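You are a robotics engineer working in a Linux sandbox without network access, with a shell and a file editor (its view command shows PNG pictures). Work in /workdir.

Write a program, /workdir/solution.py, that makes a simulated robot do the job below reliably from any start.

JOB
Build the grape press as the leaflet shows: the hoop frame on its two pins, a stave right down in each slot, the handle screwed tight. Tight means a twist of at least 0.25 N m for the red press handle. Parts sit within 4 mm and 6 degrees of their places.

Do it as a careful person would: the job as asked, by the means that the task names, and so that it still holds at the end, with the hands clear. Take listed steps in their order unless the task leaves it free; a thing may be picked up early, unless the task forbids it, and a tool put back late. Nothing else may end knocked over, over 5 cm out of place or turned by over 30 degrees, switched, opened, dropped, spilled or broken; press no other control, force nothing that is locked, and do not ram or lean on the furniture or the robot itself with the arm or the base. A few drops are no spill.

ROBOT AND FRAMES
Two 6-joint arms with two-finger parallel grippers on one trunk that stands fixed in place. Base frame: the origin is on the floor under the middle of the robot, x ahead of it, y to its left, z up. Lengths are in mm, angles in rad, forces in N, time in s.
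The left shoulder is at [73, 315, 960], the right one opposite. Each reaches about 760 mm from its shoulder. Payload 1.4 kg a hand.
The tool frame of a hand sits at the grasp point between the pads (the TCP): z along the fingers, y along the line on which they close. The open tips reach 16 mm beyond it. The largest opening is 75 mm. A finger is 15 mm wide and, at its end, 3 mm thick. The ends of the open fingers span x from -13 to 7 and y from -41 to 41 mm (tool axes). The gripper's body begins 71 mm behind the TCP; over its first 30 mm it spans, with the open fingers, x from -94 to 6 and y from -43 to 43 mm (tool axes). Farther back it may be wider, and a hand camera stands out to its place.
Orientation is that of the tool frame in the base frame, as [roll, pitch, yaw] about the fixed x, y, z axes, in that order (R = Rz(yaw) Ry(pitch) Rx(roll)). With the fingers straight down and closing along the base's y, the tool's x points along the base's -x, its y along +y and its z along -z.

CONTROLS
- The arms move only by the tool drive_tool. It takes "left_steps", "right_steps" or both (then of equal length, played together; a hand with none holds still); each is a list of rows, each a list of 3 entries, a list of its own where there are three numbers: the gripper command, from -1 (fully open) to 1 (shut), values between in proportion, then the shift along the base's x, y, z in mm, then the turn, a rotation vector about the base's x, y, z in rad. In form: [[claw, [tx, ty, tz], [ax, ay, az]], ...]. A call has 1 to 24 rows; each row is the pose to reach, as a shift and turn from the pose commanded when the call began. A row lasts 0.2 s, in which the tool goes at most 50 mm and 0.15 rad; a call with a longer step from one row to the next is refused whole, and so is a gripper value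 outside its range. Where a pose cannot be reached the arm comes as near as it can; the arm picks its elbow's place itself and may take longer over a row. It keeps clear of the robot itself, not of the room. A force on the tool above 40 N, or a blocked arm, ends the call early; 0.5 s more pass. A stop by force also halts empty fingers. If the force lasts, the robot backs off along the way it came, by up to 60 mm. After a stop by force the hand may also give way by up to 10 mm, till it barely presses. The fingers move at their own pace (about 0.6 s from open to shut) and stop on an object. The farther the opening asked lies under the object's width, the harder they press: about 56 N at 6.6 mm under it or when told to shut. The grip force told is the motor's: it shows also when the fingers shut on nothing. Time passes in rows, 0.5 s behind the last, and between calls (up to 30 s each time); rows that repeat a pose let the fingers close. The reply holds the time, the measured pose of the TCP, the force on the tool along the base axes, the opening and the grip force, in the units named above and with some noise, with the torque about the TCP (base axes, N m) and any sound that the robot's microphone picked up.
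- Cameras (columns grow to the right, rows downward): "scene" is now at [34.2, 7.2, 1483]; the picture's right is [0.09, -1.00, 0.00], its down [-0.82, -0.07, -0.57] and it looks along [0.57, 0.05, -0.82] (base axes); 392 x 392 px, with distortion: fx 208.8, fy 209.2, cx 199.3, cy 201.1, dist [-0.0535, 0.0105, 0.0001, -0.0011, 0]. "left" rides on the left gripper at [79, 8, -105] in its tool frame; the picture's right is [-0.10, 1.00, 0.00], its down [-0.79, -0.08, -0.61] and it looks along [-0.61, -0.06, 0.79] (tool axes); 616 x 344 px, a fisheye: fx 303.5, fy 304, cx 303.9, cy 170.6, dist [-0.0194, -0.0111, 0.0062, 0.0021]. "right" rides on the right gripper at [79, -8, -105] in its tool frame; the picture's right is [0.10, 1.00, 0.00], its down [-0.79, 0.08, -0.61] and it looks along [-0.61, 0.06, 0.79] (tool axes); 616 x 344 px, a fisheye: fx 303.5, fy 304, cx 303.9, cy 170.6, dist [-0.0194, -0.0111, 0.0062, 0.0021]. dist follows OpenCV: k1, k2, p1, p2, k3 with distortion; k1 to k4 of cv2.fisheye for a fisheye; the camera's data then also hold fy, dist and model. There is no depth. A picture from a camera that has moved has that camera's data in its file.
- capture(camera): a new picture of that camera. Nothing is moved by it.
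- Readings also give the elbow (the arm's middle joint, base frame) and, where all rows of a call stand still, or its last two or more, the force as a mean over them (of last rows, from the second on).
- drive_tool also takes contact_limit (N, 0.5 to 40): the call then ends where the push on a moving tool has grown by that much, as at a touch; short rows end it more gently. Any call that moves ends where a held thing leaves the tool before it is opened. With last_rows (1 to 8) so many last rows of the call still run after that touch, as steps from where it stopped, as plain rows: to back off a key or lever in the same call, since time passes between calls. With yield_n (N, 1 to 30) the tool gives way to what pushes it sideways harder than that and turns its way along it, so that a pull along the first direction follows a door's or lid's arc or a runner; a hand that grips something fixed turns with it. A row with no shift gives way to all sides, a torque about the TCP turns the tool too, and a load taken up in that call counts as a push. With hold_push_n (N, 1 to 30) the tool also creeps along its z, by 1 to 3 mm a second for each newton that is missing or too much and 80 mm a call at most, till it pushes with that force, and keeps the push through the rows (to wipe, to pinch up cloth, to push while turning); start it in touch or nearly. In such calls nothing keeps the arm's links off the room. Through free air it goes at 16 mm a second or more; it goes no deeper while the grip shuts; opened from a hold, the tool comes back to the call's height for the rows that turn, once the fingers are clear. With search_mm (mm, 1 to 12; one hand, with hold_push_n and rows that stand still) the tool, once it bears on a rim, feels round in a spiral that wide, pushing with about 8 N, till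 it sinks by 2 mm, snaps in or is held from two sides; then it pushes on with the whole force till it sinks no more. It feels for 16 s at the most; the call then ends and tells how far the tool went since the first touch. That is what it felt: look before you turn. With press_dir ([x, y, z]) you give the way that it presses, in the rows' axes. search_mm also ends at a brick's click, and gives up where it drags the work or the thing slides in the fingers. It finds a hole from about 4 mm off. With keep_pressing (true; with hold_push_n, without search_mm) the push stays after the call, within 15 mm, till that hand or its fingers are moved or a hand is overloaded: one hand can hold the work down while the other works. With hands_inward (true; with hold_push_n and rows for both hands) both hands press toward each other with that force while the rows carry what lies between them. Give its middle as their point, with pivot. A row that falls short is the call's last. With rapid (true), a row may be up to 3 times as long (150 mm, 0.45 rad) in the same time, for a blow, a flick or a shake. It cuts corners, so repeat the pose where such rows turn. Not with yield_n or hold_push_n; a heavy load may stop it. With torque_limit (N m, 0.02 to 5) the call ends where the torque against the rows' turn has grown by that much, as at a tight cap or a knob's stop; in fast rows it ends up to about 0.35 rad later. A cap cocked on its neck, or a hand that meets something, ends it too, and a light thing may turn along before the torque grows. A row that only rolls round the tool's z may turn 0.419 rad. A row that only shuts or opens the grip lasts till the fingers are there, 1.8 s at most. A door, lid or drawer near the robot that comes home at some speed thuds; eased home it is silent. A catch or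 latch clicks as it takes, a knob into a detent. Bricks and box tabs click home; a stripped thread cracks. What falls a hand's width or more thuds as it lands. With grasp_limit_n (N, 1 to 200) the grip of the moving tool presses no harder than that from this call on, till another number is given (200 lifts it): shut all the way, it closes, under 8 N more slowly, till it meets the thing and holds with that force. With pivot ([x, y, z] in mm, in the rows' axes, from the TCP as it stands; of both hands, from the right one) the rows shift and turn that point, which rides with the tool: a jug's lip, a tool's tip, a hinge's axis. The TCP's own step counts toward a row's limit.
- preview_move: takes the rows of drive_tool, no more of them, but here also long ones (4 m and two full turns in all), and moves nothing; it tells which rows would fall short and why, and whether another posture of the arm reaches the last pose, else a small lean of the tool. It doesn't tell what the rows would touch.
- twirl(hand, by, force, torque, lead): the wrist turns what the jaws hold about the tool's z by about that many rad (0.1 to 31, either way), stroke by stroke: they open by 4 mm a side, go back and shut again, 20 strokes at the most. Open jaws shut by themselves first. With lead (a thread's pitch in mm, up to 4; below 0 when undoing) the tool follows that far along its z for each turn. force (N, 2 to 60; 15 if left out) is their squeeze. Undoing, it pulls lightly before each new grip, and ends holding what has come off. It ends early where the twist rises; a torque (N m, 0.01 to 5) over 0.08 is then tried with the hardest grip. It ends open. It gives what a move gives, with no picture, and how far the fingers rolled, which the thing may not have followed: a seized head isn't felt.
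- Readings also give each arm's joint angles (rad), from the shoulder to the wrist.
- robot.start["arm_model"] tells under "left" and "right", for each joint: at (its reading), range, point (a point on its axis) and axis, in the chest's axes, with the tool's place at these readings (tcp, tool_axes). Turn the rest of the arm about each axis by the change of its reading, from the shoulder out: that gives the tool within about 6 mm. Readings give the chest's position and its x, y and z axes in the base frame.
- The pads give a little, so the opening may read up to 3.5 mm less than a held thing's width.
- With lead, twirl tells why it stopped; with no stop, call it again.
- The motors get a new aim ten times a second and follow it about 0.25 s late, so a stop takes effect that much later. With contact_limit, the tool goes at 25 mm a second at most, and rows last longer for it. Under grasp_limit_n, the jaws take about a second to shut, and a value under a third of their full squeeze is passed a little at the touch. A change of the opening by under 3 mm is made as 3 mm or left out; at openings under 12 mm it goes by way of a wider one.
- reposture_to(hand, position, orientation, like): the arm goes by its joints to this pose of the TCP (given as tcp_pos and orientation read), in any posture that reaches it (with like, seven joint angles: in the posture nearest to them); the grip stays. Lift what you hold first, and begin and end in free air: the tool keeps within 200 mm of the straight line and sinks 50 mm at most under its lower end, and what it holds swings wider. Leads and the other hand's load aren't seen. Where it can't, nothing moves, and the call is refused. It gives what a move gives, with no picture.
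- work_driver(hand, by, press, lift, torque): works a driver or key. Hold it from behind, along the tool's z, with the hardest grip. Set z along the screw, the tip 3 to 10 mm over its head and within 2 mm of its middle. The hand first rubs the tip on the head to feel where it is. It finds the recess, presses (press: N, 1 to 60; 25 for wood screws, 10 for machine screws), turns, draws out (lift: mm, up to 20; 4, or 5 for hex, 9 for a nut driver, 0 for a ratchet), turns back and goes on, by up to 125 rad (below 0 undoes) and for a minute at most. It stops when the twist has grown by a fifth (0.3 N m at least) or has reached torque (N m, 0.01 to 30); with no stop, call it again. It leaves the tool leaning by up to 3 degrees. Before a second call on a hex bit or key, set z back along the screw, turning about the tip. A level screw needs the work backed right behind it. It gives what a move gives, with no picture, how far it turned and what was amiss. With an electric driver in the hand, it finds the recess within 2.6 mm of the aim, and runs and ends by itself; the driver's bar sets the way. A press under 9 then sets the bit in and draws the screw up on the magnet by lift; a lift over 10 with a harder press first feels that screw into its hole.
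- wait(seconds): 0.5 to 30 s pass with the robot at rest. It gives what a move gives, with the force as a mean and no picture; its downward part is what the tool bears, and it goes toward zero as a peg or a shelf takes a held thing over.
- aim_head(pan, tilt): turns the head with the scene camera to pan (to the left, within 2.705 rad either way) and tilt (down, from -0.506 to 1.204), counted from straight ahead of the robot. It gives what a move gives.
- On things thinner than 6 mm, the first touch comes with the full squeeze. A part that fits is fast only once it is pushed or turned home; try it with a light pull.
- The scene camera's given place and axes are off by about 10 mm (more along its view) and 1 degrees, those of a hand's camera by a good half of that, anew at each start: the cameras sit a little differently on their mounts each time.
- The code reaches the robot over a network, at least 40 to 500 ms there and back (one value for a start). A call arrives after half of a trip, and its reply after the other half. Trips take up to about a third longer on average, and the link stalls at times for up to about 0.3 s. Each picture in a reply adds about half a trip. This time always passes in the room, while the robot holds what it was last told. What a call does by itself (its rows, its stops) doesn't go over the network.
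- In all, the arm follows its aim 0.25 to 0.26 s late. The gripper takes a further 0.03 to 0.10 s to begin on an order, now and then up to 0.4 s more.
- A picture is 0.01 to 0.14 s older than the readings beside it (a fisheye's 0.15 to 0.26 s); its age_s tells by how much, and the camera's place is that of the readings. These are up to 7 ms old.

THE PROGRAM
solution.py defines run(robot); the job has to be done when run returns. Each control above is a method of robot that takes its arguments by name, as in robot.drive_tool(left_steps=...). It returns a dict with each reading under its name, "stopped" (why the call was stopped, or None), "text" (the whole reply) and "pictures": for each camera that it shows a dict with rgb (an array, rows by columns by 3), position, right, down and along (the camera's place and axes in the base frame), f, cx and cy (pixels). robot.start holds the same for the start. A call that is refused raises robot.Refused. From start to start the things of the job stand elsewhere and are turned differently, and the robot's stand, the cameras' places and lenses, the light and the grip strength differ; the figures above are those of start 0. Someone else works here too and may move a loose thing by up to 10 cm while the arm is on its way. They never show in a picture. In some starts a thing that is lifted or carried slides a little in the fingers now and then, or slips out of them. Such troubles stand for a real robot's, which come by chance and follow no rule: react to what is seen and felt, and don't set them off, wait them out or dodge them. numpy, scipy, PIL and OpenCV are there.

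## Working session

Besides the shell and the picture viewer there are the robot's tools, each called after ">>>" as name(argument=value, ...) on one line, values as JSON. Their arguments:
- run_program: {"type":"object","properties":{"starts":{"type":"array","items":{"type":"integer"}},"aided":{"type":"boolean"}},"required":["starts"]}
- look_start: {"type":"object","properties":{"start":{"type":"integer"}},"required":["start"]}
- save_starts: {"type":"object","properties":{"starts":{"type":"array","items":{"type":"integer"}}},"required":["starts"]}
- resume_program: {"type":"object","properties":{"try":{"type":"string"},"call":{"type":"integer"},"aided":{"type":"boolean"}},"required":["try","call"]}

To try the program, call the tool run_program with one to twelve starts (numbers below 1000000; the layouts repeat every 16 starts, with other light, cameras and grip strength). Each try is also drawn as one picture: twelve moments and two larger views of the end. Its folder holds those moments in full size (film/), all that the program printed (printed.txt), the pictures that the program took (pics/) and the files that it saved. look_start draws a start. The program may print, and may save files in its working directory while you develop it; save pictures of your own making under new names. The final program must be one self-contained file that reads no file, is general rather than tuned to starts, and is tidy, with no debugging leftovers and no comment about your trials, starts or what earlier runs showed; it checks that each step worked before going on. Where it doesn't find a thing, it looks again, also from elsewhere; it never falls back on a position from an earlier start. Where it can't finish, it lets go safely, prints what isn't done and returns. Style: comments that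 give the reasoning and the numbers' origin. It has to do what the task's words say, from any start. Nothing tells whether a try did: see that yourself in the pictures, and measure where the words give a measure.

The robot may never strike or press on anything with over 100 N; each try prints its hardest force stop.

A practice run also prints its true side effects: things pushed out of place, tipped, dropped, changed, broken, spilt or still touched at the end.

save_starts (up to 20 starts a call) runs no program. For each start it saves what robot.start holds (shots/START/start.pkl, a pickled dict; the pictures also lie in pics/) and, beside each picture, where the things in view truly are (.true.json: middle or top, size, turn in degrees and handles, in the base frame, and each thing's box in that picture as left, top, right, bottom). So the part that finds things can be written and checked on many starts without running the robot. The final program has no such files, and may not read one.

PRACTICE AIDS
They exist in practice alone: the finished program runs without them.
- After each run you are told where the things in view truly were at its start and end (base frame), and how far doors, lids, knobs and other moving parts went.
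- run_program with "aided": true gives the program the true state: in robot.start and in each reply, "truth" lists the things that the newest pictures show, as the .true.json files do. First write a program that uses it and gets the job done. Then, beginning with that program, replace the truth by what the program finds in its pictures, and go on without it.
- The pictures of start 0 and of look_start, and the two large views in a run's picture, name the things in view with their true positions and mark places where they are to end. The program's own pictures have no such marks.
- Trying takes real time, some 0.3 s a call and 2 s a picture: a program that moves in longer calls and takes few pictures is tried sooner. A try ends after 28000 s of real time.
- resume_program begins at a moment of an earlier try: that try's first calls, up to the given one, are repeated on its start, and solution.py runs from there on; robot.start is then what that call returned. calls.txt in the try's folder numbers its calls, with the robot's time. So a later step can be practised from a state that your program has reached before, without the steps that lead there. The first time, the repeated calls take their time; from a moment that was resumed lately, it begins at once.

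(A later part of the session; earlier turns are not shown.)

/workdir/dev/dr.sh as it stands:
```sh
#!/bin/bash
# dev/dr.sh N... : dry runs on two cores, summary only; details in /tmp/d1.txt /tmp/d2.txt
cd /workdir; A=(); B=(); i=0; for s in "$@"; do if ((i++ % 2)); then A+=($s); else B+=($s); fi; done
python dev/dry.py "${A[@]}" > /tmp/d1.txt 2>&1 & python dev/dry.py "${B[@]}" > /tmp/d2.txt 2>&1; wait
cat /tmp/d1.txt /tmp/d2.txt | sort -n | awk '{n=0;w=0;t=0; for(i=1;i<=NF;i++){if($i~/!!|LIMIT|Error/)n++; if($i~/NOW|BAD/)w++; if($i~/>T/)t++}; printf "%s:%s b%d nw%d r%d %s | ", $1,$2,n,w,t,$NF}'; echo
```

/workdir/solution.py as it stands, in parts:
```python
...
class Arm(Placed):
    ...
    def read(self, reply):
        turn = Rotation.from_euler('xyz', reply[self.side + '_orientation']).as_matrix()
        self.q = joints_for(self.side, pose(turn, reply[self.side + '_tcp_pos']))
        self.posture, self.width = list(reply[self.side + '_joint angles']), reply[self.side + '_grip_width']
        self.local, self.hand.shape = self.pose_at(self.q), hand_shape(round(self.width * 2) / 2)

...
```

```bash
cd /workdir; cat src/h_job.py
```

```text
# ----------------------------------------------------------------------------------------------
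# The job
# ----------------------------------------------------------------------------------------------

BLOCKS = [(86.0, 0.0), (104.0, np.pi / 2), (122.0, 0.0)]  # heights and yaws: each part lies on the one before, the blocks crosswise
HANDLE_Z = 162.0  # the top of the collar
# Where a fingertip presses on a part that isn't down: how far from its middle, and how high.
PRESS_AT = {'strainer': (24.0, 3.4), 'board': (28.0, 15.4), 'block': (20.0, 18.0), 'collar': (13.0, 22.0), 'frame': (74.0, FRAME_TOP)}
# The job allows 4 mm and 6 degrees. Parts are put right from the first of these figures on, and refused beyond the second;
# a block that the staves keep the fingers from, beyond the third.
HIGH, ASKEW = (3.0, 4.0), (0.055, 0.075, np.radians(6.0))
CRANK = np.array([-2.0, 0.0, 2.0])  # the spot of the shut fingers that bears on the handle's rod; nearer the tips they ride over it
CRANK_AT = 42.0  # from the spindle: between the hub and the ball


def misfit(part, place):
    """By how much a part stands higher than its place, leans, and is turned."""
    off = inv(place.local) @ part.local
    return off[2, 3], np.linalg.norm(off[:2, 2]), wrap(bearing(off[:3, 0]), np.pi)


class Job(Mover):
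    """The leaflet's steps."""

    def __init__(self, robot):
        super().__init__(robot)
        self.setbacks = 0  # in the present step

    @property
    def base(self):
        return self.world.one('base')

    def survey(self):
        """Finds all parts with the head's camera, and sets each arm's camera right against them."""
        world = self.world
        for arm in self.arms:
            self.park(arm)
        world.discover(world.survey_view())
        for base, arm in itertools.product(world.all('base'), self.arms):
            self.back = base.at @ toward(world.ahead) + 20.0
            for _ in self.inspect(arm, base.at + 40.0 * UP, (380.0, 450.0, 520.0)):
                view, seen = world.look(arm, base)
                if base in seen:
                    world.discover(view)
                    break
        self.search()
        self.back = self.base.at @ toward(world.ahead) + 20.0
        self.top = np.concatenate([hull(world.table(surely=True))] + [body.footprint() for body in world.standing()])

    def best_shift(self):
        """Where to slide the base, and the small parts that lie in that way.

        The arm that takes the staves must reach all slots, which it does well up to 500 mm from the spindle and
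        hardly at 560. The other parts can be handed over if their arm is too far, but that takes time."""
        world, base = self.world, self.base
        shifts = np.r_[np.zeros((1, 3)), np.mgrid[-240.0:240.0:12.0, -240.0:240.0:12.0, 0:1].reshape(3, -1).T]
        spots, far = base.at + shifts, np.linalg.norm(shifts, axis=1)
        stave_arm = self.nearest_arm(world.one('rack').at)
        parts_arm = self.nearest_arm(np.mean([body.at for body in world.standing() if body.kind in SMALL], 0))
        cost = (2.0 * (np.maximum(stave_arm.distance(spots) - 485.0, 0.0) / 50.0) ** 2 + 1.2 * ramp(parts_arm.distance(spots), 505.0, 600.0)
                + 0.2 * (far > 0.0) + 0.002 * far)
        cost[(depth_in(self.top, spots) < PAN_RADIUS) & (far > 0.0)] = np.inf  # its feet stand under the rim
        hits = in_the_way(world, base, shifts, 20.0)
        best = np.argmin(cost + sum(np.where(hit, 0.25 if other.kind in SMALL else np.inf, 0.0) for other, hit in hits.items()))
        return shifts[best], [other for other, hit in hits.items() if hit[best]]

    def bring_base(self):
        base = self.base
        for _ in range(10):
            shift, blockers = self.best_shift()
            # A pull is good to about 15 mm, so a short one pays only at the end of the reach.
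            if np.linalg.norm(shift) < (25.0 if self.nearest_arm(base.at).distance(base.at) < 525.0 else 10.0):
                return
            if blockers:
                swept = hull([base.footprint() + along * shift[:2] + 16.0 * toward(a)[:2] for along in (0, 1) for a in yaws(90, 360)])
                if not (any(self.set_aside(part, None, [swept]) for part in blockers) or any(map(self.drag, blockers))):
                    raise Setback(f'there is no room for the {blockers[0].kind} that is in the way of the base')
            elif not self.pull(base, base.at + shift):
                raise Setback('the base cannot be pulled nearer')

    def loose(self, kind):
        return [part for part in self.world.all(kind) if part.parent is not self.base]

    def set_upright(self, kind):
        """Gets the parts of the kind that have fallen over on their feet again."""
        for _ in range(6):
            fallen = [part for part in self.loose(kind) if part.kind != kind]
            if not fallen:
                return
            (self.stand_up if kind == 'stave' else self.tip_over)(fallen[0])
        raise Setback(f'the {kind} does not stay upright')

    def install(self, kind, place, order):
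        """Brings a part of the kind to the place, unless one is there, and sees to it that it sits right."""
        if self.placed(kind, place) is None:
            if not self.loose(kind):
                raise Setback(f'no {kind} is to be found')
            self.set_upright(kind)
            for body in [self.base] + self.loose(kind):
                if body in self.world.unturned:
                    self.see(self.nearest_arm(body.at), body)
            parts = sorted(self.loose(kind), key=order)
            first = self.setbacks // 2 % len(parts)  # after two setbacks another is tried, which also clears the view of this one
            self.put(self.fetch(parts[first:] + parts[:first], place), place)
        self.put_right(self.placed(kind, place), place)

    def put_right(self, part, place):
        """Presses down or puts in anew a part that doesn't sit right."""
        if part not in self.world.sure:
            self.expect(part, place, wrap(part.yaw - bearing(pose_of(place)[:3, 0])))
            self.see(self.nearest_arm(part.at), part, hanging=place.entry - 10.0)
        for tries in range(6):
            high, tilt, _ = misfit(part, place)
            if high < HIGH[tries > 0] and tilt < (0.035 if part.kind == 'frame' else 0.07):  # the wide frame leans least
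                return
            if tries % 3 < 2:
                self.press_down(part, place)
            elif (grip := self.take(part, place)) is not None:
                self.put(grip, place)
        raise Setback(f'the {part.kind} does not sit right')

    def press_down(self, part, place):
        def options():
            inward = [bearing(arm.axis - part.at) for arm in self.arms]
            if part.kind == 'stave':
                points = [apply(part.T, [0.0, 0.0, STAVE_LENGTH])]
            else:
                points = [apply(part.T, PRESS_AT[part.kind][0] * toward(angle) + PRESS_AT[part.kind][1] * UP) for angle in yaws(180, 360)]
            return [(tilt, tips_at(point, angle + np.pi + swing, tilt), np.zeros(3))
                    for point in points for angle in inward for swing in (0.0, -0.6, 0.6) for tilt in TILTS[:9]]

        touched = self.touch(part, options, 0.0, ignore=[part])
        if touched is None:
            raise Setback(f'the {part.kind} stands too high and is out of reach')
        arm = touched[0]
        for force in (3.0, 6.0):
            arm.follow([arm.solve(arm.T)] * 3, wrench_of(-force * UP, arm.T[:3, :3] @ TIPS))
        arm.follow([arm.solve(arm.T)] * 2)
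        arm.slide(45.0 * UP)
        self.expect(part, place, wrap(part.yaw - bearing(pose_of(place)[:3, 0])))
        self.see(arm, part, hanging=place.entry - 10.0)

    def square(self, place):
        """Turns the block that is in the place about the spindle, by its end. Returns whether there was a way."""
        block, holds = self.placed('block', place), [Hold(0.0, x, 0.0, 10.0, 34.0, 45.0) for x in (-30.0, -35.0, -24.0, 29.0)]
        off = misfit(block, place)[2]
        rest = off - np.clip(off, -0.06, 0.06)  # that much the closing fingers take out by themselves
        touched = self.touch(self.base, lambda: [(0.5 * tilt, spun(pose_of(place), turn + rest) @ tool_on(hold, tilt), np.zeros(3))
                                                 for hold in holds for turn in BOTH_WAYS for tilt in TILTS[:-2]], holds[0].opening)
        if touched is None:
            return False
        arm = touched[0]
        arm.open_to(holds[0].width - 2.0)
        with contextlib.suppress(Setback):  # at the end of the reach, what has been gained is kept
            if rest:
                arm.swing(self.base.at, -rest)
        arm.open_to(holds[0].opening)
        for carried_along in self.world.all('block'):
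            if carried_along.parent is self.base and carried_along.at[2] > block.at[2]:
                self.world.put(carried_along, spun(carried_along.T, -off), self.base, doubt(0.6, 0.5, 0.3, 5.0))
        self.expect(block, place)
        arm.rise(SPINDLE_TOP - 15.0 - place.local[2, 3])
        return True

    def on_spindle(self, kind, z, yaw=0.0):
        entry = SPINDLE_TOP + 10.0 - z
        return Place(self.base, upright(0.0, 0.0, z, yaw), entry, min(66.0, entry - 30.0), ALIKE[kind])

    def stack(self, kind, z, yaw=0.0):
        # The part nearest to the base is most in the way.
        self.install(kind, self.on_spindle(kind, z, yaw), lambda part: np.linalg.norm(part.at - self.base.at))

    def turn_of(self, place):
        """Looks by how much the block in the place has been turned out of it."""
        block, arm = self.placed('block', place), self.nearest_arm(self.base.at)
        self.world.put(block, spun(pose_of(place), misfit(block, place)[2]), self.base, doubt(0.6, 0.5, 0.3, 5.0))
        try:
            self.see(arm, block)
        except Setback:
            self.world.unturned.add(block)
            self.see(arm, block)
        return misfit(block, place)[2]

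    def line_up(self, count):
        """Sees that so many blocks lie in line. Fingers pass close by them, and whatever turns one may turn the others."""
        places = [self.on_spindle('block', z, yaw) for z, yaw in BLOCKS[:count]]
        walled_in = not self.loose('stave')
        suspect = not walled_in
        for tries in range(8):
            offs = [0.0] + [self.turn_of(place) for place in places[:0:-1]][::-1]  # from the top down, for each hides the next
            # Walled in by the staves, the lowest shows only when well out of line. It is then sought only if the middle one has turned.
            suspect = suspect or abs(offs[1]) > ASKEW[1]
            if suspect:
                with contextlib.suppress(Setback):
                    offs[0] = self.turn_of(places[0])
            # The top block has the narrower limit, since the handle may yet turn it by 2 degrees.
            askew = [k for k, off in enumerate(offs) if abs(off) > ASKEW[tries > 0 or k < 2]]
            for k in askew:
                if self.square(places[k]):
                    break
                # The fingers get down to a lower block only past a top block that is turned alike.
                if abs(offs[k]) > ASKEW[1 + walled_in]:
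                    self.square(places[-1]._replace(local=spun(places[-1].local, offs[k])))
                    break
            else:
                return
        raise Setback('the blocks do not stay in line')

    def set_block(self, k):
        self.stack('block', *BLOCKS[k])
        self.line_up(k + 1)

    def seat_frame(self):
        self.world.unturned.add(self.base)  # the pins leave little room for an error in its yaw
        place = Place(self.base, upright(0.0, 0.0, PAN_FLOOR), SPINDLE_TOP + 11.0 - PAN_FLOOR, 0.0, BOTH_WAYS, 5.5)
        self.install('frame', place, id)
        # On its pins the frame has the base's yaw, and shows it far better than the spout does.
        riders = {part: part.T for part in self.world.bodies if part.parent is self.base}
        self.base.place(spun(self.base.T, misfit(self.world.one('frame'), place)[2]))
        for part, T in riders.items():
            part.place(T, self.base)

    def set_stave(self, slot):
        # The staves nearest to the base are kept for last: only they may be within reach of both arms.
        self.install('stave', slots(self.base)[slot], lambda part: -np.linalg.norm(part.at - self.base.at))

    def start_handle(self):
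        """Sets the handle on the spindle's tip and turns it on, pressing lightly, as far as the wrist goes."""
        place = Place(self.base, upright(0.0, 0.0, HANDLE_Z), SPINDLE_TOP + 10.0 - HANDLE_Z, 10.0, ANY_WAY)
        if self.placed('handle', place) is not None:
            return
        self.set_upright('handle')
        grip = self.fetch([self.world.one('handle')], place)
        arm, room = grip.arm, Room(self.world, grip.arm)

        def cost(turn):
            poses = [self.tool_over(grip._replace(place_turn=turn), place, lift) for lift in (8.0, place.entry)]
            return awkwardness(arm, poses) if room.gap(poses[0], grip.hold.opening) > 3.0 else np.inf

        limit = cost(grip.place_turn) + 0.7
        last, first = (list(itertools.takewhile(lambda turn: cost(turn) <= limit, grip.place_turn + way * yaws(5, 65)))[-1] for way in (-1, 1))
        self.enter(grip._replace(place_turn=first), place, 20.0)  # it comes to rest on the thread after 16 mm
        on = shifted(arm.pose_at(arm.aim), -arm.shortfall()[2] * UP)
        about = upright(*self.base.at)
        with contextlib.suppress(Setback):  # once on the thread, it must not be lifted again
            arm.follow([arm.aim] + [arm.solve(spun(about, -turn) @ inv(about) @ on) for turn in np.arange(0.0, first - last, 0.075)], wrench_of(-3.0 * UP))
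            arm.follow([arm.aim])
        here = upright(0.0, 0.0, arm.load.at[2] - TABLE_Z, arm.load.yaw - self.base.yaw)
        self.let_go(grip._replace(place_turn=0.0), place._replace(local=here, entry=0.0))

    def crank_pose(self, arm, angle, z, tilt):
        R = tool_axes(bearing(self.base.at - arm.axis), tilt)
        return pose(R, self.base.at + CRANK_AT * toward(angle) + (z + HANDLE_ARM_Z) * UP - R @ CRANK)

    def crank_angle(self, arm):
        return bearing(apply(arm.T, CRANK) - self.base.at)

    def engage(self):
        """Lowers shut fingers midway between the rods, behind the one that runs away from the arm or to its left.
        Returns the arm, the fingers' angle about the spindle and their tilt."""
        handle, arm = self.world.one('handle'), self.nearest_arm(self.base.at)
        if handle in self.world.unturned:
            self.see(arm, handle)
        z, heading, room = handle.local[2, 3], bearing(self.base.at - arm.axis), Room(self.world, arm, ignore=[handle, *self.arms])
        # At about 40 degrees the hand's body passes over the hub, and its camera over the staves.
        for tilt in np.radians([40, 35, 45, 30, 50, 25]):
            circle = [self.crank_pose(arm, angle, HANDLE_Z, tilt) for angle in yaws(30, 360)]
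            if awkwardness(arm, circle) < 1.0 and min(room.gap(T, 0.0) for T in circle) > 3.0:
                break
        else:
            raise Setback('the fingers cannot go round the spindle')
        angle = heading + 0.2 + (handle.yaw - heading - 0.2) % np.pi + np.pi / 2
        self.travel(arm, self.crank_pose(arm, angle, z + 45.0, tilt), 0.0)
        if arm.slide(-45.0 * UP, insist=2.0)[2] < -5.0:
            arm.slide(45.0 * UP)
            self.world.unturned.add(handle)
            raise Setback('the fingers came down on the handle')
        return arm, angle, tilt

    def engaged(self, arm, z):
        """Whether the fingers are still on the circle on which they bear on a rod of the handle at the height z."""
        spot = apply(arm.T, CRANK) - self.base.at
        return abs(np.hypot(*spot[:2]) - CRANK_AT) < 10.0 and spot[2] - z - HANDLE_ARM_Z < 7.5

    def disengage(self, arm, tilt):
        handle, angle = self.world.one('handle'), self.crank_angle(arm)
        z = handle.local[2, 3]
        arm.follow([arm.solve(self.crank_pose(arm, angle + back, z, tilt)) for back in (0.0, 0.0, 0.2, 0.4)])
        arm.slide(45.0 * UP)
        self.world.unturned.add(handle)
        self.see(arm, handle)

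    def follow_handle(self, arm, z):
        """The rod lies about 0.35 rad ahead of the middle of the fingers that push it."""
        handle = self.world.one('handle')
        self.world.put(handle, upright(*self.base.at[:2], TABLE_Z + z, self.crank_angle(arm) - 0.35), self.base, doubt(0.5, 2.5, 0.7, 12.0))

    def run_down(self):
        """Cranks the handle round with the fingers till it stalls on the collar. The thread's pitch is 2 mm."""
        handle = self.world.one('handle')
        arm, angle, tilt = self.engage()
        heading, z = bearing(self.base.at - arm.axis), handle.local[2, 3]
        for eighth in range(1, 8 * 10):
            angles, z = angle - np.pi / 16 * np.arange(1, 5), max(z - 0.25, HANDLE_Z)
            # 2 N turn the free handle. Pulled toward the arm, the leaning fingers would ride up without a push down.
            forces = [2.0 * toward(a - np.pi / 2) for a in angles]
            arm.follow([arm.solve(self.crank_pose(arm, a, z, tilt)) for a in angles],
                       np.array([wrench_of(f + np.tan(tilt) * min(f @ toward(heading), 0.0) * UP) for f in forces]))
            angle = angles[-1]
            stalled = wrap(self.crank_angle(arm) - angle) > 0.45  # running free, they lag by 0.15 at most
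            if stalled or eighth % 8 == 0:
                self.follow_handle(arm, z)
            if stalled:
                break
            if eighth % 8 == 0:
                self.world.look(arm, handle)
                z = handle.local[2, 3]
        self.disengage(arm, tilt)
        if not stalled or abs(handle.local[2, 3] - HANDLE_Z) > 2.5:
            raise Setback('the handle has not come down on the collar')

    def tighten(self):
        """Pushes the rod with 12 N at 42 mm: twice the twist that is asked for, and too little to slide the base."""
        handle = self.world.one('handle')
        arm, angle, tilt = self.engage()
        angles = angle - np.linspace(0.0, np.pi / 2 - 0.35, 9)
        arm.follow([arm.solve(self.crank_pose(arm, a, HANDLE_Z, tilt)) for a in angles])
        angle = angles[-1]
        forces, before = [3.0, 6.0, 8.0, 10.0, 11.0, 12.0, 12.0, 12.0], np.nan
        while forces and self.engaged(arm, HANDLE_Z):
            force = forces.pop(0)
            arm.follow([arm.solve(self.crank_pose(arm, angle, HANDLE_Z, tilt))] * 2, wrench_of(force * toward(angle - 0.35 - np.pi / 2)))
            before, angle = angle, self.crank_angle(arm)
        held = self.engaged(arm, HANDLE_Z) and abs(wrap(angle - before)) < 0.08
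        self.follow_handle(arm, HANDLE_Z)
        self.disengage(arm, tilt)
        if not held or abs(handle.local[2, 3] - HANDLE_Z) > 2.5:
            raise Setback('the handle did not stand up to the push')

    def screw_tight(self):
        self.run_down()
        self.tighten()

    def steps(self):
        return ([('survey', self.survey, ()), ('base', self.bring_base, ()),
                 ('strainer', self.stack, ('strainer', 34.0)), ('board', self.stack, ('board', 56.0))]
                + [(f'block {k + 1}', self.set_block, (k,)) for k in range(3)]
                + [('frame', self.seat_frame, ()), ('blocks in line', self.line_up, (3,))]
                + [(f'stave {k + 1}', self.set_stave, (k,)) for k in range(12)]
                + [('blocks in line', self.line_up, (3,)), ('collar', self.stack, ('collar', 140.0)), ('handle', self.start_handle, ()),
                   ('handle tight', self.screw_tight, ())])

    def withdraw(self):
        for arm in self.arms:
            if arm not in self.parked:
                self.free_hand(arm)
        for arm in self.arms:
            self.park(arm)

    def recover(self):
        """Frees the hands, and finds anew what is not where it was."""
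        world, world.wanted = self.world, LOOSE
        self.withdraw()
        view, seen = world.look(None)
        world.sure -= {body for body in world.standing() if body not in seen}
        world.discover(view)
        self.search()
        self.seek_staves(pockets(world.one('rack')))
        self.seek_staves(slots(self.base))
        if not self.loose('stave'):  # one that has fallen on the table is best seen and reached when the rack is empty
            world.wanted = LOOSE + ('stave',) * len(POCKETS)
            world.discover(view)
            self.search()

    def attempt(self, name, step, arguments):
        """Does a step, with a fresh start after each setback. Returns whether it is done."""
        for setbacks, lean in enumerate(LEANS):
            self.setbacks, self.world.lean = setbacks, lean
            try:
                if setbacks and self.top is not None:
                    self.recover()
                step(*arguments)
                return True
            except Exception as trouble:  # foreseen or not, the safe way on is to put down, look and begin anew
                print(f'{name}: {trouble}')
        return False


def run(robot):
    job = Job(robot)
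    steps = job.steps()
    left = [name for name, _, _ in itertools.dropwhile(lambda step: job.attempt(*step), steps)]
    try:
        job.withdraw()
    except Setback as setback:
        print(f'withdrawing: {setback}')
    print('Not done: ' + ', '.join(left) if left else 'The press is built.')
```

```bash
cd /workdir; timeout 200 dev/dr.sh 2 3 4 6 7 8 9 11 12 13 14 15; timeout 100 python /tmp/t321.py 2>&1 | tail -12; cat src/*.py > solution.py; python -c "import ast;ast.parse(open('/workdir/solution.py').read())"; python -m pyflakes solution.py 2>&1 | head; grep -n "DEV\|pickle\|open(\|truth\|print(" solution.py; wc -l solution.py; cp solution.py /tmp/solution_088.py
```

```text
2:9s b0 nw0 r1 crankL40 | 3:12s b0 nw0 r1 crankL40 | 4:8s b0 nw0 r0 crankL40 | 6:10s b0 nw0 r1 crankL40 | 7:8s b0 nw0 r0 crankL40 | 8:11s b0 nw0 r1 crankL40 | 9:8s b0 nw0 r0 crankR40 | 11:22s b0 nw0 r1 crankR40 | 12:13s b0 nw0 r2 crankR40 | 13:10s b0 nw0 r1 crankL40 | 14:8s b0 nw0 r0 crankL40 | 15:10s b0 nw0 r1 crankL40 | 
      rack 0.65 28      rack 0.67 28      stave 0.73 79  | 628 29.0 top off [-1.3 -2.9  0.4]

      rack 0.71 4      rack 0.7 4      stave 0.7 60  | 655 29.6 top off [-1.1  0.5  0.2]
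      rack 0.66 60      rack 0.67 60      stave 0.79 82  | 657 28.5 top off [-0.6 -1.4  0.3]
      rack 0.68 4      rack 0.68 4      stave 0.86 57  | 659 38.5 top off [-0.  -1.   0.3]
      rack 0.71 22      rack 0.71 20      stave 0.75 80  | 661 29.3 top off [-0.3 -2.2  0.4]

      rack 0.71 5      rack 0.71 5      stave 0.77 61  | 714 23.9 top off [0.2 0.  0.2]
      rack 0.7 57      rack 0.69 59      stave 0.87 82  | 716 26.7 top off [-0.2 -1.7  0.3]
      rack 0.72 5      rack 0.72 5      stave 0.75 53  | 718 39.6 top off [-0.  -1.7  0.3]
      rack 0.7 21      rack 0.7 20      stave 0.81 78  | 720 31.6 top off [-0.2 -2.8  0.4]

python3.13: No module named pyflakes
456:    def footprint(self):
1702:            touching = other.footprint()[:, None] - body.footprint()  # the shifts at which the two overlap
1995:            for taken in [*shunned] + [other.footprint() for other in self.world.standing() if other is not part]:
2034:        needed = hull([part.footprint() + along * inward + 50.0 * toward(a)[:2] for along in (0.0, 110.0) for a in yaws(45, 360)])
2036:                  and depth_in(needed[:, None] - other.footprint(), np.zeros(2)) > 0.0]
2285:        self.top = np.concatenate([hull(world.table(surely=True))] + [body.footprint() for body in world.standing()])
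2312:                swept = hull([base.footprint() + along * shift[:2] + 16.0 * toward(a)[:2] for along in (0, 1) for a in yaws(90, 360)])
2622:                print(f'{name}: {trouble}')
2633:        print(f'withdrawing: {setback}')
2634:    print('Not done: ' + ', '.join(left) if left else 'The press is built.')
2634 solution.py
```

>>> run_program(starts=[324,325,326,327,328,329,330,331,332,333,336,337])

```text
start 324: the program ran to its end; ended at 1176 s after 626 calls; force stops 0; side effects: none; picture: runs/088_start324/film.png
truly, at the start (base frame, mm): grape press base middle [486.0, 107.0, 830.0], turned -86.0 degrees; steel strainer middle [620.0, -127.0, 751.0], turned -91.0 degrees; round pressing board middle [624.0, -309.0, 755.0], turned -78.0 degrees; pressing block middle [452.0, -318.0, 749.0], turned -40.0 degrees; pressing block middle [426.0, -90.0, 749.0], turned -104.0 degrees; pressing block middle [343.0, -77.0, 749.0], turned -91.0 degrees; brass thrust collar middle [427.0, -196.0, 751.0], turned 65.0 degrees; slotted hoop frame middle [503.0, 393.0, 782.0], turned -92.0 degrees; oak stave middle [321.0, 510.0, 802.0], turned -90.0 degrees; oak stave middle [321.0, 468.0, 802.0], turned -90.0 degrees; oak stave middle [321.0, 426.0, 802.0], turned -90.0 degrees; oak stave middle [321.0, 384.0, 802.0], turned -90.0 degrees; oak stave middle [321.0, 342.0, 802.0], turned -90.0 degrees; oak stave middle [321.0, 300.0, 802.0], turned -90.0 degrees; oak stave middle [373.0, 510.0, 802.0], turned -90.0 degrees; oak stave middle [373.0, 468.0, 802.0], turned -90.0 degrees
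truly, at the end (base frame, mm): grape press base middle [408.0, 88.0, 830.0], turned -84.0 degrees; steel strainer middle [418.0, 90.0, 785.0], turned -55.0 degrees; round pressing board middle [418.0, 89.0, 811.0], turned -30.0 degrees; pressing block middle [419.0, 90.0, 871.0], turned 96.0 degrees; pressing block middle [419.0, 90.0, 835.0], turned -84.0 degrees; pressing block middle [420.0, 89.0, 853.0], turned 8.0 degrees; brass thrust collar middle [418.0, 89.0, 891.0], turned 97.0 degrees; slotted hoop frame middle [420.0, 90.0, 816.0], turned 96.0 degrees; oak stave middle [426.0, 23.0, 832.0], turned -175.0 degrees; oak stave middle [481.0, 62.0, 832.0], turned -114.0 degrees; oak stave middle [474.0, 130.0, 832.0], turned 126.0 degrees; oak stave middle [413.0, 158.0, 832.0], turned -174.0 degrees; oak stave middle [358.0, 118.0, 832.0], turned -115.0 degrees; oak stave middle [365.0, 51.0, 832.0], turned -54.0 degrees; oak stave middle [459.0, 35.0, 832.0], turned -144.0 degrees; oak stave middle [487.0, 97.0, 832.0], turned -84.0 degrees
The press is built.

start 325: the program ran to its end; ended at 1814 s after 773 calls; force stops 0; side effects: none; picture: runs/088_start325/film.png
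truly, at the start (base frame, mm): grape press base middle [570.0, 1.0, 830.0], turned -180.0 degrees; steel strainer middle [619.0, -247.0, 751.0], turned 168.0 degrees; round pressing board middle [706.0, -440.0, 755.0], turned 52.0 degrees; pressing block middle [517.0, -194.0, 749.0], turned -92.0 degrees; pressing block middle [452.0, -208.0, 749.0], turned -85.0 degrees; pressing block middle [367.0, -199.0, 749.0], turned -76.0 degrees; brass thrust collar middle [408.0, -81.0, 751.0], turned 113.0 degrees; slotted hoop frame middle [604.0, 275.0, 782.0], turned -79.0 degrees; oak stave middle [417.0, 380.0, 802.0], turned -91.0 degrees; oak stave middle [417.0, 338.0, 802.0], turned -91.0 degrees; oak stave middle [417.0, 296.0, 802.0], turned -91.0 degrees; oak stave middle [416.0, 254.0, 802.0], turned -91.0 degrees; oak stave middle [416.0, 212.0, 802.0], turned -91.0 degrees; oak stave middle [415.0, 170.0, 802.0], turned -91.0 degrees; oak stave middle [469.0, 380.0, 802.0], turned -91.0 degrees; oak stave middle [469.0, 338.0, 802.0], turned -91.0 degrees
truly, at the end (base frame, mm): grape press base middle [446.0, -29.0, 830.0], turned -180.0 degrees; steel strainer middle [444.0, -40.0, 785.0], turned -157.0 degrees; round pressing board middle [445.0, -39.0, 811.0], turned 98.0 degrees; pressing block middle [447.0, -41.0, 871.0], turned -177.0 degrees; pressing block middle [444.0, -39.0, 835.0], turned 179.0 degrees; pressing block middle [446.0, -41.0, 853.0], turned -90.0 degrees; brass thrust collar middle [444.0, -40.0, 891.0], turned 120.0 degrees; slotted hoop frame middle [446.0, -39.0, 816.0], turned 0.0 degrees; oak stave middle [377.0, -39.0, 832.0], turned -90.0 degrees; oak stave middle [412.0, -98.0, 832.0], turned 150.0 degrees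; oak stave middle [480.0, -98.0, 832.0], turned -150.0 degrees; oak stave middle [513.0, -39.0, 832.0], turned -90.0 degrees; oak stave middle [479.0, 20.0, 832.0], turned -30.0 degrees; oak stave middle [411.0, 19.0, 832.0], turned -150.0 degrees; oak stave middle [387.0, -73.0, 832.0], turned 120.0 degrees; oak stave middle [446.0, -107.0, 832.0], turned -180.0 degrees
The press is built.

start 326: the program ran to its end; ended at 1618 s after 784 calls; force stops 0; side effects: none; picture: runs/088_start326/film.png
truly, at the start (base frame, mm): grape press base middle [479.0, 3.0, 830.0], turned -87.0 degrees; steel strainer middle [622.0, -216.0, 751.0], turned -93.0 degrees; round pressing board middle [600.0, -350.0, 755.0], turned -90.0 degrees; pressing block middle [745.0, -374.0, 749.0], turned 125.0 degrees; pressing block middle [382.0, -182.0, 749.0], turned -94.0 degrees; pressing block middle [448.0, -310.0, 749.0], turned -82.0 degrees; brass thrust collar middle [515.0, -209.0, 751.0], turned 67.0 degrees; slotted hoop frame middle [566.0, 287.0, 782.0], turned -96.0 degrees; oak stave middle [371.0, 402.0, 802.0], turned -90.0 degrees; oak stave middle [371.0, 360.0, 802.0], turned -90.0 degrees; oak stave middle [371.0, 318.0, 802.0], turned -90.0 degrees; oak stave middle [371.0, 276.0, 802.0], turned -90.0 degrees; oak stave middle [371.0, 234.0, 802.0], turned -90.0 degrees; oak stave middle [371.0, 192.0, 802.0], turned -90.0 degrees; oak stave middle [423.0, 402.0, 802.0], turned -90.0 degrees; oak stave middle [423.0, 360.0, 802.0], turned -90.0 degrees
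truly, at the end (base frame, mm): grape press base middle [443.0, -2.0, 830.0], turned -86.0 degrees; steel strainer middle [452.0, -1.0, 785.0], turned -78.0 degrees; round pressing board middle [452.0, -1.0, 811.0], turned -58.0 degrees; pressing block middle [455.0, -2.0, 871.0], turned -86.0 degrees; pressing block middle [455.0, 0.0, 835.0], turned -88.0 degrees; pressing block middle [454.0, -1.0, 853.0], turned 4.0 degrees; brass thrust collar middle [455.0, -2.0, 891.0], turned 93.0 degrees; slotted hoop frame middle [454.0, 0.0, 816.0], turned -86.0 degrees; oak stave middle [458.0, -68.0, 832.0], turned -176.0 degrees; oak stave middle [515.0, -31.0, 832.0], turned -116.0 degrees; oak stave middle [511.0, 38.0, 832.0], turned 124.0 degrees; oak stave middle [450.0, 67.0, 832.0], turned -177.0 degrees; oak stave middle [393.0, 29.0, 832.0], turned -116.0 degrees; oak stave middle [398.0, -38.0, 832.0], turned -56.0 degrees; oak stave middle [492.0, -57.0, 832.0], turned -146.0 degrees; oak stave middle [522.0, 4.0, 832.0], turned -86.0 degrees
stave 7: stopped in row 5 (left hand): the held thing left the tool; the commanded pose is now the measured one
The press is built.

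start 327: the program ran to its end; ended at 1373 s after 652 calls; force stops 0; side effects: none; picture: runs/088_start327/film.png
truly, at the start (base frame, mm): grape press base middle [408.0, 57.0, 830.0], turned -88.0 degrees; steel strainer middle [536.0, -158.0, 751.0], turned 174.0 degrees; round pressing board middle [484.0, -389.0, 755.0], turned 129.0 degrees; pressing block middle [418.0, -136.0, 749.0], turned -83.0 degrees; pressing block middle [342.0, -186.0, 749.0], turned -107.0 degrees; pressing block middle [258.0, -170.0, 749.0], turned 64.0 degrees; brass thrust collar middle [456.0, -264.0, 751.0], turned -69.0 degrees; slotted hoop frame middle [490.0, 339.0, 782.0], turned -97.0 degrees; oak stave middle [263.0, 443.0, 802.0], turned -81.0 degrees; oak stave middle [269.0, 402.0, 802.0], turned -81.0 degrees; oak stave middle [276.0, 360.0, 802.0], turned -81.0 degrees; oak stave middle [282.0, 319.0, 802.0], turned -81.0 degrees; oak stave middle [288.0, 277.0, 802.0], turned -81.0 degrees; oak stave middle [295.0, 236.0, 802.0], turned -81.0 degrees; oak stave middle [315.0, 451.0, 802.0], turned -81.0 degrees; oak stave middle [321.0, 410.0, 802.0], turned -81.0 degrees
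truly, at the end (base frame, mm): grape press base middle [408.0, 57.0, 830.0], turned -89.0 degrees; round pressing board middle [418.0, 57.0, 811.0], turned -174.0 degrees; pressing block middle [419.0, 58.0, 835.0], turned -90.0 degrees; pressing block middle [418.0, 58.0, 853.0], turned 180.0 degrees; pressing block middle [420.0, 57.0, 871.0], turned 91.0 degrees; brass thrust collar middle [420.0, 56.0, 891.0], turned -30.0 degrees; slotted hoop frame middle [419.0, 58.0, 816.0], turned -89.0 degrees; oak stave middle [420.0, -10.0, 832.0], turned -179.0 degrees; oak stave middle [478.0, 26.0, 832.0], turned -119.0 degrees; oak stave middle [477.0, 94.0, 832.0], turned -59.0 degrees; oak stave middle [417.0, 126.0, 832.0], turned -179.0 degrees; oak stave middle [359.0, 91.0, 832.0], turned -119.0 degrees; oak stave middle [361.0, 23.0, 832.0], turned -59.0 degrees; oak stave middle [454.0, 0.0, 832.0], turned -149.0 degrees; oak stave middle [486.0, 59.0, 832.0], turned -89.0 degrees; oak stave middle [452.0, 118.0, 832.0], turned 151.0 degrees
The press is built.

start 328: the program ran to its end; ended at 1406 s after 730 calls; force stops 0; side effects: none; picture: runs/088_start328/film.png
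truly, at the start (base frame, mm): grape press base middle [584.0, 41.0, 830.0], turned -92.0 degrees; steel strainer middle [594.0, -207.0, 751.0], turned -77.0 degrees; round pressing board middle [620.0, -389.0, 755.0], turned -74.0 degrees; pressing block middle [441.0, -275.0, 749.0], turned -46.0 degrees; pressing block middle [453.0, -162.0, 749.0], turned -115.0 degrees; pressing block middle [384.0, -103.0, 749.0], turned -92.0 degrees; brass thrust collar middle [489.0, -405.0, 751.0], turned 98.0 degrees; slotted hoop frame middle [588.0, 312.0, 782.0], turned -87.0 degrees; oak stave middle [371.0, 436.0, 802.0], turned -86.0 degrees; oak stave middle [374.0, 394.0, 802.0], turned -86.0 degrees; oak stave middle [377.0, 352.0, 802.0], turned -86.0 degrees; oak stave middle [380.0, 310.0, 802.0], turned -86.0 degrees; oak stave middle [384.0, 268.0, 802.0], turned -86.0 degrees; oak stave middle [387.0, 226.0, 802.0], turned -86.0 degrees; oak stave middle [423.0, 440.0, 802.0], turned -86.0 degrees; oak stave middle [426.0, 398.0, 802.0], turned -86.0 degrees
truly, at the end (base frame, mm): grape press base middle [449.0, 22.0, 830.0], turned -88.0 degrees; steel strainer middle [462.0, 23.0, 785.0], turned -46.0 degrees; round pressing board middle [460.0, 22.0, 811.0], turned -20.0 degrees; pressing block middle [461.0, 24.0, 853.0], turned 4.0 degrees; pressing block middle [460.0, 23.0, 835.0], turned -88.0 degrees; pressing block middle [461.0, 24.0, 871.0], turned -85.0 degrees; brass thrust collar middle [460.0, 23.0, 891.0], turned 161.0 degrees; slotted hoop frame middle [460.0, 23.0, 816.0], turned 92.0 degrees; oak stave middle [462.0, -45.0, 832.0], turned -178.0 degrees; oak stave middle [520.0, -9.0, 832.0], turned -118.0 degrees; oak stave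 middle [518.0, 60.0, 832.0], turned 122.0 degrees; oak stave middle [458.0, 91.0, 832.0], turned -178.0 degrees; oak stave middle [400.0, 55.0, 832.0], turned -118.0 degrees; oak stave middle [402.0, -13.0, 832.0], turned -58.0 degrees; oak stave middle [496.0, -34.0, 832.0], turned -149.0 degrees; oak stave middle [528.0, 26.0, 832.0], turned -88.0 degrees
The press is built.

start 329: the program ran to its end; ended at 1826 s after 742 calls; force stops 0; side effects: none; picture: runs/088_start329/film.png
truly, at the start (base frame, mm): grape press base middle [410.0, -409.0, 830.0], turned -135.0 degrees; steel strainer middle [376.0, -653.0, 751.0], turned 42.0 degrees; round pressing board middle [282.0, -785.0, 755.0], turned 148.0 degrees; pressing block middle [253.0, -551.0, 749.0], turned 120.0 degrees; pressing block middle [122.0, -516.0, 749.0], turned 8.0 degrees; pressing block middle [253.0, -324.0, 749.0], turned -141.0 degrees; brass thrust collar middle [183.0, -636.0, 751.0], turned -36.0 degrees; slotted hoop frame middle [642.0, -267.0, 782.0], turned -152.0 degrees; oak stave middle [588.0, -17.0, 802.0], turned -132.0 degrees; oak stave middle [560.0, -48.0, 802.0], turned -132.0 degrees; oak stave middle [532.0, -80.0, 802.0], turned -132.0 degrees; oak stave middle [504.0, -111.0, 802.0], turned -132.0 degrees; oak stave middle [476.0, -142.0, 802.0], turned -132.0 degrees; oak stave middle [448.0, -173.0, 802.0], turned -132.0 degrees; oak stave middle [627.0, -52.0, 802.0], turned -132.0 degrees; oak stave middle [599.0, -83.0, 802.0], turned -132.0 degrees
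truly, at the end (base frame, mm): grape press base middle [410.0, -409.0, 830.0], turned -135.0 degrees; steel strainer middle [419.0, -417.0, 785.0], turned 67.0 degrees; round pressing board middle [417.0, -416.0, 811.0], turned -158.0 degrees; pressing block middle [416.0, -418.0, 853.0], turned 136.0 degrees; pressing block middle [418.0, -419.0, 871.0], turned 44.0 degrees; pressing block middle [417.0, -417.0, 835.0], turned 46.0 degrees; brass thrust collar middle [417.0, -416.0, 891.0], turned 8.0 degrees; slotted hoop frame middle [418.0, -417.0, 816.0], turned -135.0 degrees; oak stave middle [370.0, -465.0, 832.0], turned 136.0 degrees; oak stave middle [401.0, -483.0, 832.0], turned 165.0 degrees; oak stave middle [466.0, -465.0, 832.0], turned -135.0 degrees; oak stave middle [484.0, -399.0, 832.0], turned 105.0 degrees; oak stave middle [435.0, -351.0, 832.0], turned 166.0 degrees; oak stave middle [352.0, -399.0, 832.0], turned -106.0 degrees; oak stave middle [370.0, -369.0, 832.0], turned -134.0 degrees; oak stave middle [436.0, -483.0, 832.0], turned -165.0 degrees
block 2: stopped in row 12 (right hand): the held thing left the tool; the commanded pose is now the measured one
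The press is built.

start 330: the program ran to its end; ended at 1417 s after 745 calls; force stops 0; side effects: none; picture: runs/088_start330/film.png
truly, at the start (base frame, mm): grape press base middle [527.0, -7.0, 830.0], turned -96.0 degrees; steel strainer middle [620.0, -208.0, 751.0], turned -97.0 degrees; round pressing board middle [702.0, -409.0, 755.0], turned -30.0 degrees; pressing block middle [499.0, -209.0, 749.0], turned -93.0 degrees; pressing block middle [434.0, -223.0, 749.0], turned -90.0 degrees; pressing block middle [350.0, -171.0, 749.0], turned 88.0 degrees; brass thrust collar middle [543.0, -335.0, 751.0], turned -169.0 degrees; slotted hoop frame middle [606.0, 295.0, 782.0], turned -95.0 degrees; oak stave middle [408.0, 384.0, 802.0], turned -90.0 degrees; oak stave middle [408.0, 342.0, 802.0], turned -90.0 degrees; oak stave middle [407.0, 300.0, 802.0], turned -90.0 degrees; oak stave middle [407.0, 258.0, 802.0], turned -90.0 degrees; oak stave middle [407.0, 216.0, 802.0], turned -90.0 degrees; oak stave middle [407.0, 174.0, 802.0], turned -90.0 degrees; oak stave middle [460.0, 384.0, 802.0], turned -90.0 degrees; oak stave middle [460.0, 342.0, 802.0], turned -90.0 degrees
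truly, at the end (base frame, mm): grape press base middle [442.0, -5.0, 830.0], turned -94.0 degrees; steel strainer middle [451.0, -6.0, 785.0], turned -62.0 degrees; round pressing board middle [451.0, -6.0, 811.0], turned 14.0 degrees; pressing block middle [452.0, -5.0, 853.0], turned 176.0 degrees; pressing block middle [452.0, -4.0, 871.0], turned -96.0 degrees; pressing block middle [454.0, -6.0, 835.0], turned 87.0 degrees; brass thrust collar middle [451.0, -6.0, 891.0], turned -126.0 degrees; slotted hoop frame middle [452.0, -5.0, 816.0], turned -94.0 degrees; oak stave middle [447.0, -73.0, 832.0], turned 176.0 degrees; oak stave middle [508.0, -43.0, 832.0], turned -124.0 degrees; oak stave middle [513.0, 25.0, 832.0], turned -64.0 degrees; oak stave middle [491.0, 51.0, 832.0], turned -34.0 degrees; oak stave middle [396.0, 33.0, 832.0], turned -124.0 degrees; oak stave middle [391.0, -35.0, 832.0], turned -64.0 degrees; oak stave middle [482.0, -66.0, 832.0], turned -154.0 degrees; oak stave middle [520.0, -10.0, 832.0], turned -94.0 degrees
stave 7: stopped in row 5 (left hand): the held thing left the tool; the commanded pose is now the measured one
The press is built.

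start 331: the program ran to its end; ended at 1600 s after 811 calls; force stops 0; side effects: none; picture: runs/088_start331/film.png
truly, at the start (base frame, mm): grape press base middle [586.0, -104.0, 830.0], turned -98.0 degrees; steel strainer middle [670.0, -305.0, 751.0], turned -90.0 degrees; round pressing board middle [757.0, -455.0, 755.0], turned 54.0 degrees; pressing block middle [554.0, -309.0, 749.0], turned -83.0 degrees; pressing block middle [498.0, -295.0, 749.0], turned -90.0 degrees; pressing block middle [420.0, -299.0, 749.0], turned 100.0 degrees; brass thrust collar middle [622.0, -464.0, 751.0], turned -73.0 degrees; slotted hoop frame middle [655.0, 157.0, 782.0], turned -95.0 degrees; oak stave middle [461.0, 312.0, 802.0], turned -93.0 degrees; oak stave middle [458.0, 270.0, 802.0], turned -93.0 degrees; oak stave middle [456.0, 228.0, 802.0], turned -93.0 degrees; oak stave middle [454.0, 186.0, 802.0], turned -93.0 degrees; oak stave middle [452.0, 144.0, 802.0], turned -93.0 degrees; oak stave middle [450.0, 102.0, 802.0], turned -93.0 degrees; oak stave middle [512.0, 309.0, 802.0], turned -93.0 degrees; oak stave middle [510.0, 267.0, 802.0], turned -93.0 degrees
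truly, at the end (base frame, mm): grape press base middle [485.0, -63.0, 830.0], turned -105.0 degrees; steel strainer middle [494.0, -65.0, 785.0], turned -60.0 degrees; round pressing board middle [494.0, -65.0, 811.0], turned 84.0 degrees; pressing block middle [495.0, -66.0, 871.0], turned 74.0 degrees; pressing block middle [494.0, -66.0, 835.0], turned -105.0 degrees; pressing block middle [494.0, -65.0, 853.0], turned 164.0 degrees; brass thrust collar middle [494.0, -65.0, 891.0], turned -22.0 degrees; slotted hoop frame middle [496.0, -65.0, 816.0], turned -105.0 degrees; oak stave middle [514.0, -131.0, 832.0], turned -165.0 degrees; oak stave middle [562.0, -82.0, 832.0], turned -105.0 degrees; oak stave middle [479.0, -131.0, 832.0], turned -14.0 degrees; oak stave middle [561.0, -47.0, 832.0], turned -75.0 degrees; oak stave middle [448.0, -18.0, 832.0], turned -134.0 degrees; oak stave middle [430.0, -83.0, 832.0], turned -75.0 degrees; oak stave middle [544.0, -113.0, 832.0], turned -135.0 degrees; oak stave middle [478.0, 0.0, 832.0], turned -165.0 degrees
The press is built.

start 332: the program ran to its end; ended at 1524 s after 746 calls; force stops 0; side effects: none; picture: runs/088_start332/film.png
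truly, at the start (base frame, mm): grape press base middle [476.0, -50.0, 830.0], turned -90.0 degrees; steel strainer middle [555.0, -268.0, 751.0], turned -88.0 degrees; round pressing board middle [640.0, -463.0, 755.0], turned -24.0 degrees; pressing block middle [659.0, -28.0, 749.0], turned -63.0 degrees; pressing block middle [394.0, -265.0, 749.0], turned -115.0 degrees; pressing block middle [308.0, -72.0, 749.0], turned 93.0 degrees; brass thrust collar middle [678.0, -342.0, 751.0], turned -121.0 degrees; slotted hoop frame middle [554.0, 218.0, 782.0], turned -93.0 degrees; oak stave middle [354.0, 343.0, 802.0], turned -95.0 degrees; oak stave middle [350.0, 302.0, 802.0], turned -95.0 degrees; oak stave middle [347.0, 260.0, 802.0], turned -95.0 degrees; oak stave middle [343.0, 218.0, 802.0], turned -95.0 degrees; oak stave middle [340.0, 176.0, 802.0], turned -95.0 degrees; oak stave middle [336.0, 134.0, 802.0], turned -95.0 degrees; oak stave middle [405.0, 339.0, 802.0], turned -95.0 degrees; oak stave middle [402.0, 297.0, 802.0], turned -95.0 degrees
truly, at the end (base frame, mm): grape press base middle [411.0, -37.0, 830.0], turned -93.0 degrees; round pressing board middle [422.0, -38.0, 811.0], turned 33.0 degrees; pressing block middle [422.0, -39.0, 871.0], turned 87.0 degrees; pressing block middle [422.0, -36.0, 835.0], turned -95.0 degrees; pressing block middle [422.0, -36.0, 853.0], turned -3.0 degrees; brass thrust collar middle [422.0, -39.0, 891.0], turned -74.0 degrees; slotted hoop frame middle [422.0, -37.0, 816.0], turned -93.0 degrees; oak stave middle [418.0, -105.0, 832.0], turned 177.0 degrees; oak stave middle [479.0, -74.0, 832.0], turned -123.0 degrees; oak stave middle [482.0, -6.0, 832.0], turned -63.0 degrees; oak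 stave middle [426.0, 31.0, 832.0], turned 177.0 degrees; oak stave middle [365.0, 1.0, 832.0], turned -124.0 degrees; oak stave middle [362.0, -68.0, 832.0], turned -63.0 degrees; oak stave middle [453.0, -97.0, 832.0], turned -153.0 degrees; oak stave middle [490.0, -41.0, 832.0], turned -93.0 degrees; oak stave middle [459.0, 20.0, 832.0], turned -33.0 degrees
The press is built.

start 333: the program ran to its end; ended at 1827 s after 914 calls; force stops 0; side effects: none; picture: runs/088_start333/film.png
truly, at the start (base frame, mm): grape press base middle [530.0, 59.0, 830.0], turned -93.0 degrees; steel strainer middle [606.0, -188.0, 751.0], turned 96.0 degrees; round pressing board middle [595.0, -357.0, 755.0], turned -180.0 degrees; pressing block middle [483.0, -143.0, 749.0], turned -92.0 degrees; pressing block middle [396.0, -157.0, 749.0], turned -73.0 degrees; pressing block middle [313.0, -83.0, 749.0], turned -95.0 degrees; brass thrust collar middle [355.0, -254.0, 751.0], turned 13.0 degrees; slotted hoop frame middle [565.0, 329.0, 782.0], turned -91.0 degrees; oak stave middle [321.0, 440.0, 802.0], turned -87.0 degrees; oak stave middle [324.0, 398.0, 802.0], turned -87.0 degrees; oak stave middle [326.0, 356.0, 802.0], turned -87.0 degrees; oak stave middle [328.0, 314.0, 802.0], turned -87.0 degrees; oak stave middle [331.0, 272.0, 802.0], turned -87.0 degrees; oak stave middle [333.0, 230.0, 802.0], turned -87.0 degrees; oak stave middle [373.0, 443.0, 802.0], turned -87.0 degrees; oak stave middle [375.0, 401.0, 802.0], turned -87.0 degrees
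truly, at the end (base frame, mm): grape press base middle [439.0, 38.0, 830.0], turned -92.0 degrees; round pressing board middle [451.0, 38.0, 811.0], turned -133.0 degrees; pressing block middle [451.0, 37.0, 853.0], turned -180.0 degrees; pressing block middle [451.0, 38.0, 871.0], turned -90.0 degrees; pressing block middle [451.0, 38.0, 835.0], turned -87.0 degrees; brass thrust collar middle [450.0, 37.0, 891.0], turned 23.0 degrees; slotted hoop frame middle [450.0, 38.0, 816.0], turned 88.0 degrees; oak stave middle [448.0, -30.0, 832.0], turned 178.0 degrees; oak stave middle [508.0, 2.0, 832.0], turned -122.0 degrees; oak stave middle [510.0, 70.0, 832.0], turned 118.0 degrees; oak stave middle [452.0, 106.0, 832.0], turned 179.0 degrees; oak stave middle [392.0, 74.0, 832.0], turned -122.0 degrees; oak stave middle [391.0, 5.0, 832.0], turned -62.0 degrees; oak stave middle [482.0, -22.0, 832.0], turned -152.0 degrees; oak stave middle [518.0, 36.0, 832.0], turned -92.0 degrees; oak stave middle [486.0, 96.0, 832.0], turned 148.0 degrees
frame: the frame does not sit right
The press is built.

start 336: the program ran to its end; ended at 1669 s after 750 calls; force stops 0; side effects: none; picture: runs/088_start336/film.png
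truly, at the start (base frame, mm): grape press base middle [635.0, 61.0, 830.0], turned -88.0 degrees; steel strainer middle [707.0, -171.0, 751.0], turned -100.0 degrees; round pressing board middle [751.0, -352.0, 755.0], turned 110.0 degrees; pressing block middle [510.0, -376.0, 749.0], turned 18.0 degrees; pressing block middle [412.0, 48.0, 749.0], turned -118.0 degrees; pressing block middle [496.0, -135.0, 749.0], turned 86.0 degrees; brass thrust collar middle [557.0, -173.0, 751.0], turned 102.0 degrees; slotted hoop frame middle [629.0, 327.0, 782.0], turned -104.0 degrees; oak stave middle [435.0, 449.0, 802.0], turned -93.0 degrees; oak stave middle [432.0, 407.0, 802.0], turned -93.0 degrees; oak stave middle [430.0, 365.0, 802.0], turned -93.0 degrees; oak stave middle [428.0, 323.0, 802.0], turned -93.0 degrees; oak stave middle [425.0, 281.0, 802.0], turned -93.0 degrees; oak stave middle [423.0, 239.0, 802.0], turned -93.0 degrees; oak stave middle [487.0, 446.0, 802.0], turned -93.0 degrees; oak stave middle [484.0, 404.0, 802.0], turned -93.0 degrees
truly, at the end (base frame, mm): grape press base middle [488.0, 51.0, 830.0], turned -86.0 degrees; round pressing board middle [498.0, 51.0, 811.0], turned 145.0 degrees; pressing block middle [498.0, 52.0, 853.0], turned 5.0 degrees; pressing block middle [500.0, 53.0, 871.0], turned -89.0 degrees; pressing block middle [500.0, 53.0, 835.0], turned 92.0 degrees; brass thrust collar middle [499.0, 53.0, 891.0], turned 132.0 degrees; slotted hoop frame middle [499.0, 52.0, 816.0], turned -87.0 degrees; oak stave middle [503.0, -15.0, 832.0], turned -177.0 degrees; oak stave middle [560.0, 22.0, 832.0], turned -116.0 degrees; oak stave middle [556.0, 89.0, 832.0], turned 123.0 degrees; oak stave middle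 [495.0, 120.0, 832.0], turned -177.0 degrees; oak stave middle [438.0, 83.0, 832.0], turned -116.0 degrees; oak stave middle [442.0, 15.0, 832.0], turned -57.0 degrees; oak stave middle [537.0, -4.0, 832.0], turned -146.0 degrees; oak stave middle [567.0, 57.0, 832.0], turned -85.0 degrees; oak stave middle [529.0, 113.0, 832.0], turned 153.0 degrees
The press is built.

start 337: the program ran to its end; ended at 1803 s after 888 calls; force stops 0; side effects: none; picture: runs/088_start337/film.png
truly, at the start (base frame, mm): grape press base middle [658.0, 88.0, 830.0], turned -86.0 degrees; steel strainer middle [754.0, -110.0, 751.0], turned -83.0 degrees; round pressing board middle [732.0, -276.0, 755.0], turned -52.0 degrees; pressing block middle [621.0, -101.0, 749.0], turned -72.0 degrees; pressing block middle [521.0, -101.0, 749.0], turned -100.0 degrees; pressing block middle [456.0, -93.0, 749.0], turned 81.0 degrees; brass thrust collar middle [569.0, -322.0, 751.0], turned -170.0 degrees; slotted hoop frame middle [694.0, 389.0, 782.0], turned -69.0 degrees; oak stave middle [468.0, 490.0, 802.0], turned -86.0 degrees; oak stave middle [471.0, 448.0, 802.0], turned -86.0 degrees; oak stave middle [474.0, 406.0, 802.0], turned -86.0 degrees; oak stave middle [477.0, 364.0, 802.0], turned -86.0 degrees; oak stave middle [480.0, 322.0, 802.0], turned -86.0 degrees; oak stave middle [483.0, 280.0, 802.0], turned -86.0 degrees; oak stave middle [519.0, 493.0, 802.0], turned -86.0 degrees; oak stave middle [523.0, 452.0, 802.0], turned -86.0 degrees
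truly, at the end (base frame, mm): grape press base middle [531.0, 121.0, 830.0], turned -88.0 degrees; round pressing board middle [541.0, 122.0, 811.0], turned -5.0 degrees; pressing block middle [543.0, 123.0, 871.0], turned -86.0 degrees; pressing block middle [541.0, 122.0, 835.0], turned 93.0 degrees; pressing block middle [541.0, 122.0, 853.0], turned -177.0 degrees; brass thrust collar middle [541.0, 121.0, 891.0], turned -115.0 degrees; slotted hoop frame middle [542.0, 122.0, 816.0], turned -88.0 degrees; oak stave middle [544.0, 55.0, 832.0], turned -178.0 degrees; oak stave middle [602.0, 91.0, 832.0], turned -118.0 degrees; oak stave middle [599.0, 159.0, 832.0], turned -58.0 degrees; oak stave middle [573.0, 183.0, 832.0], turned 152.0 degrees; oak stave middle [481.0, 154.0, 832.0], turned -118.0 degrees; oak stave middle [484.0, 87.0, 832.0], turned -58.0 degrees; oak stave middle [578.0, 65.0, 832.0], turned -147.0 degrees; oak stave middle [609.0, 125.0, 832.0], turned -88.0 degrees; oak stave middle [539.0, 190.0, 832.0], turned -179.0 degrees
The press is built.
```

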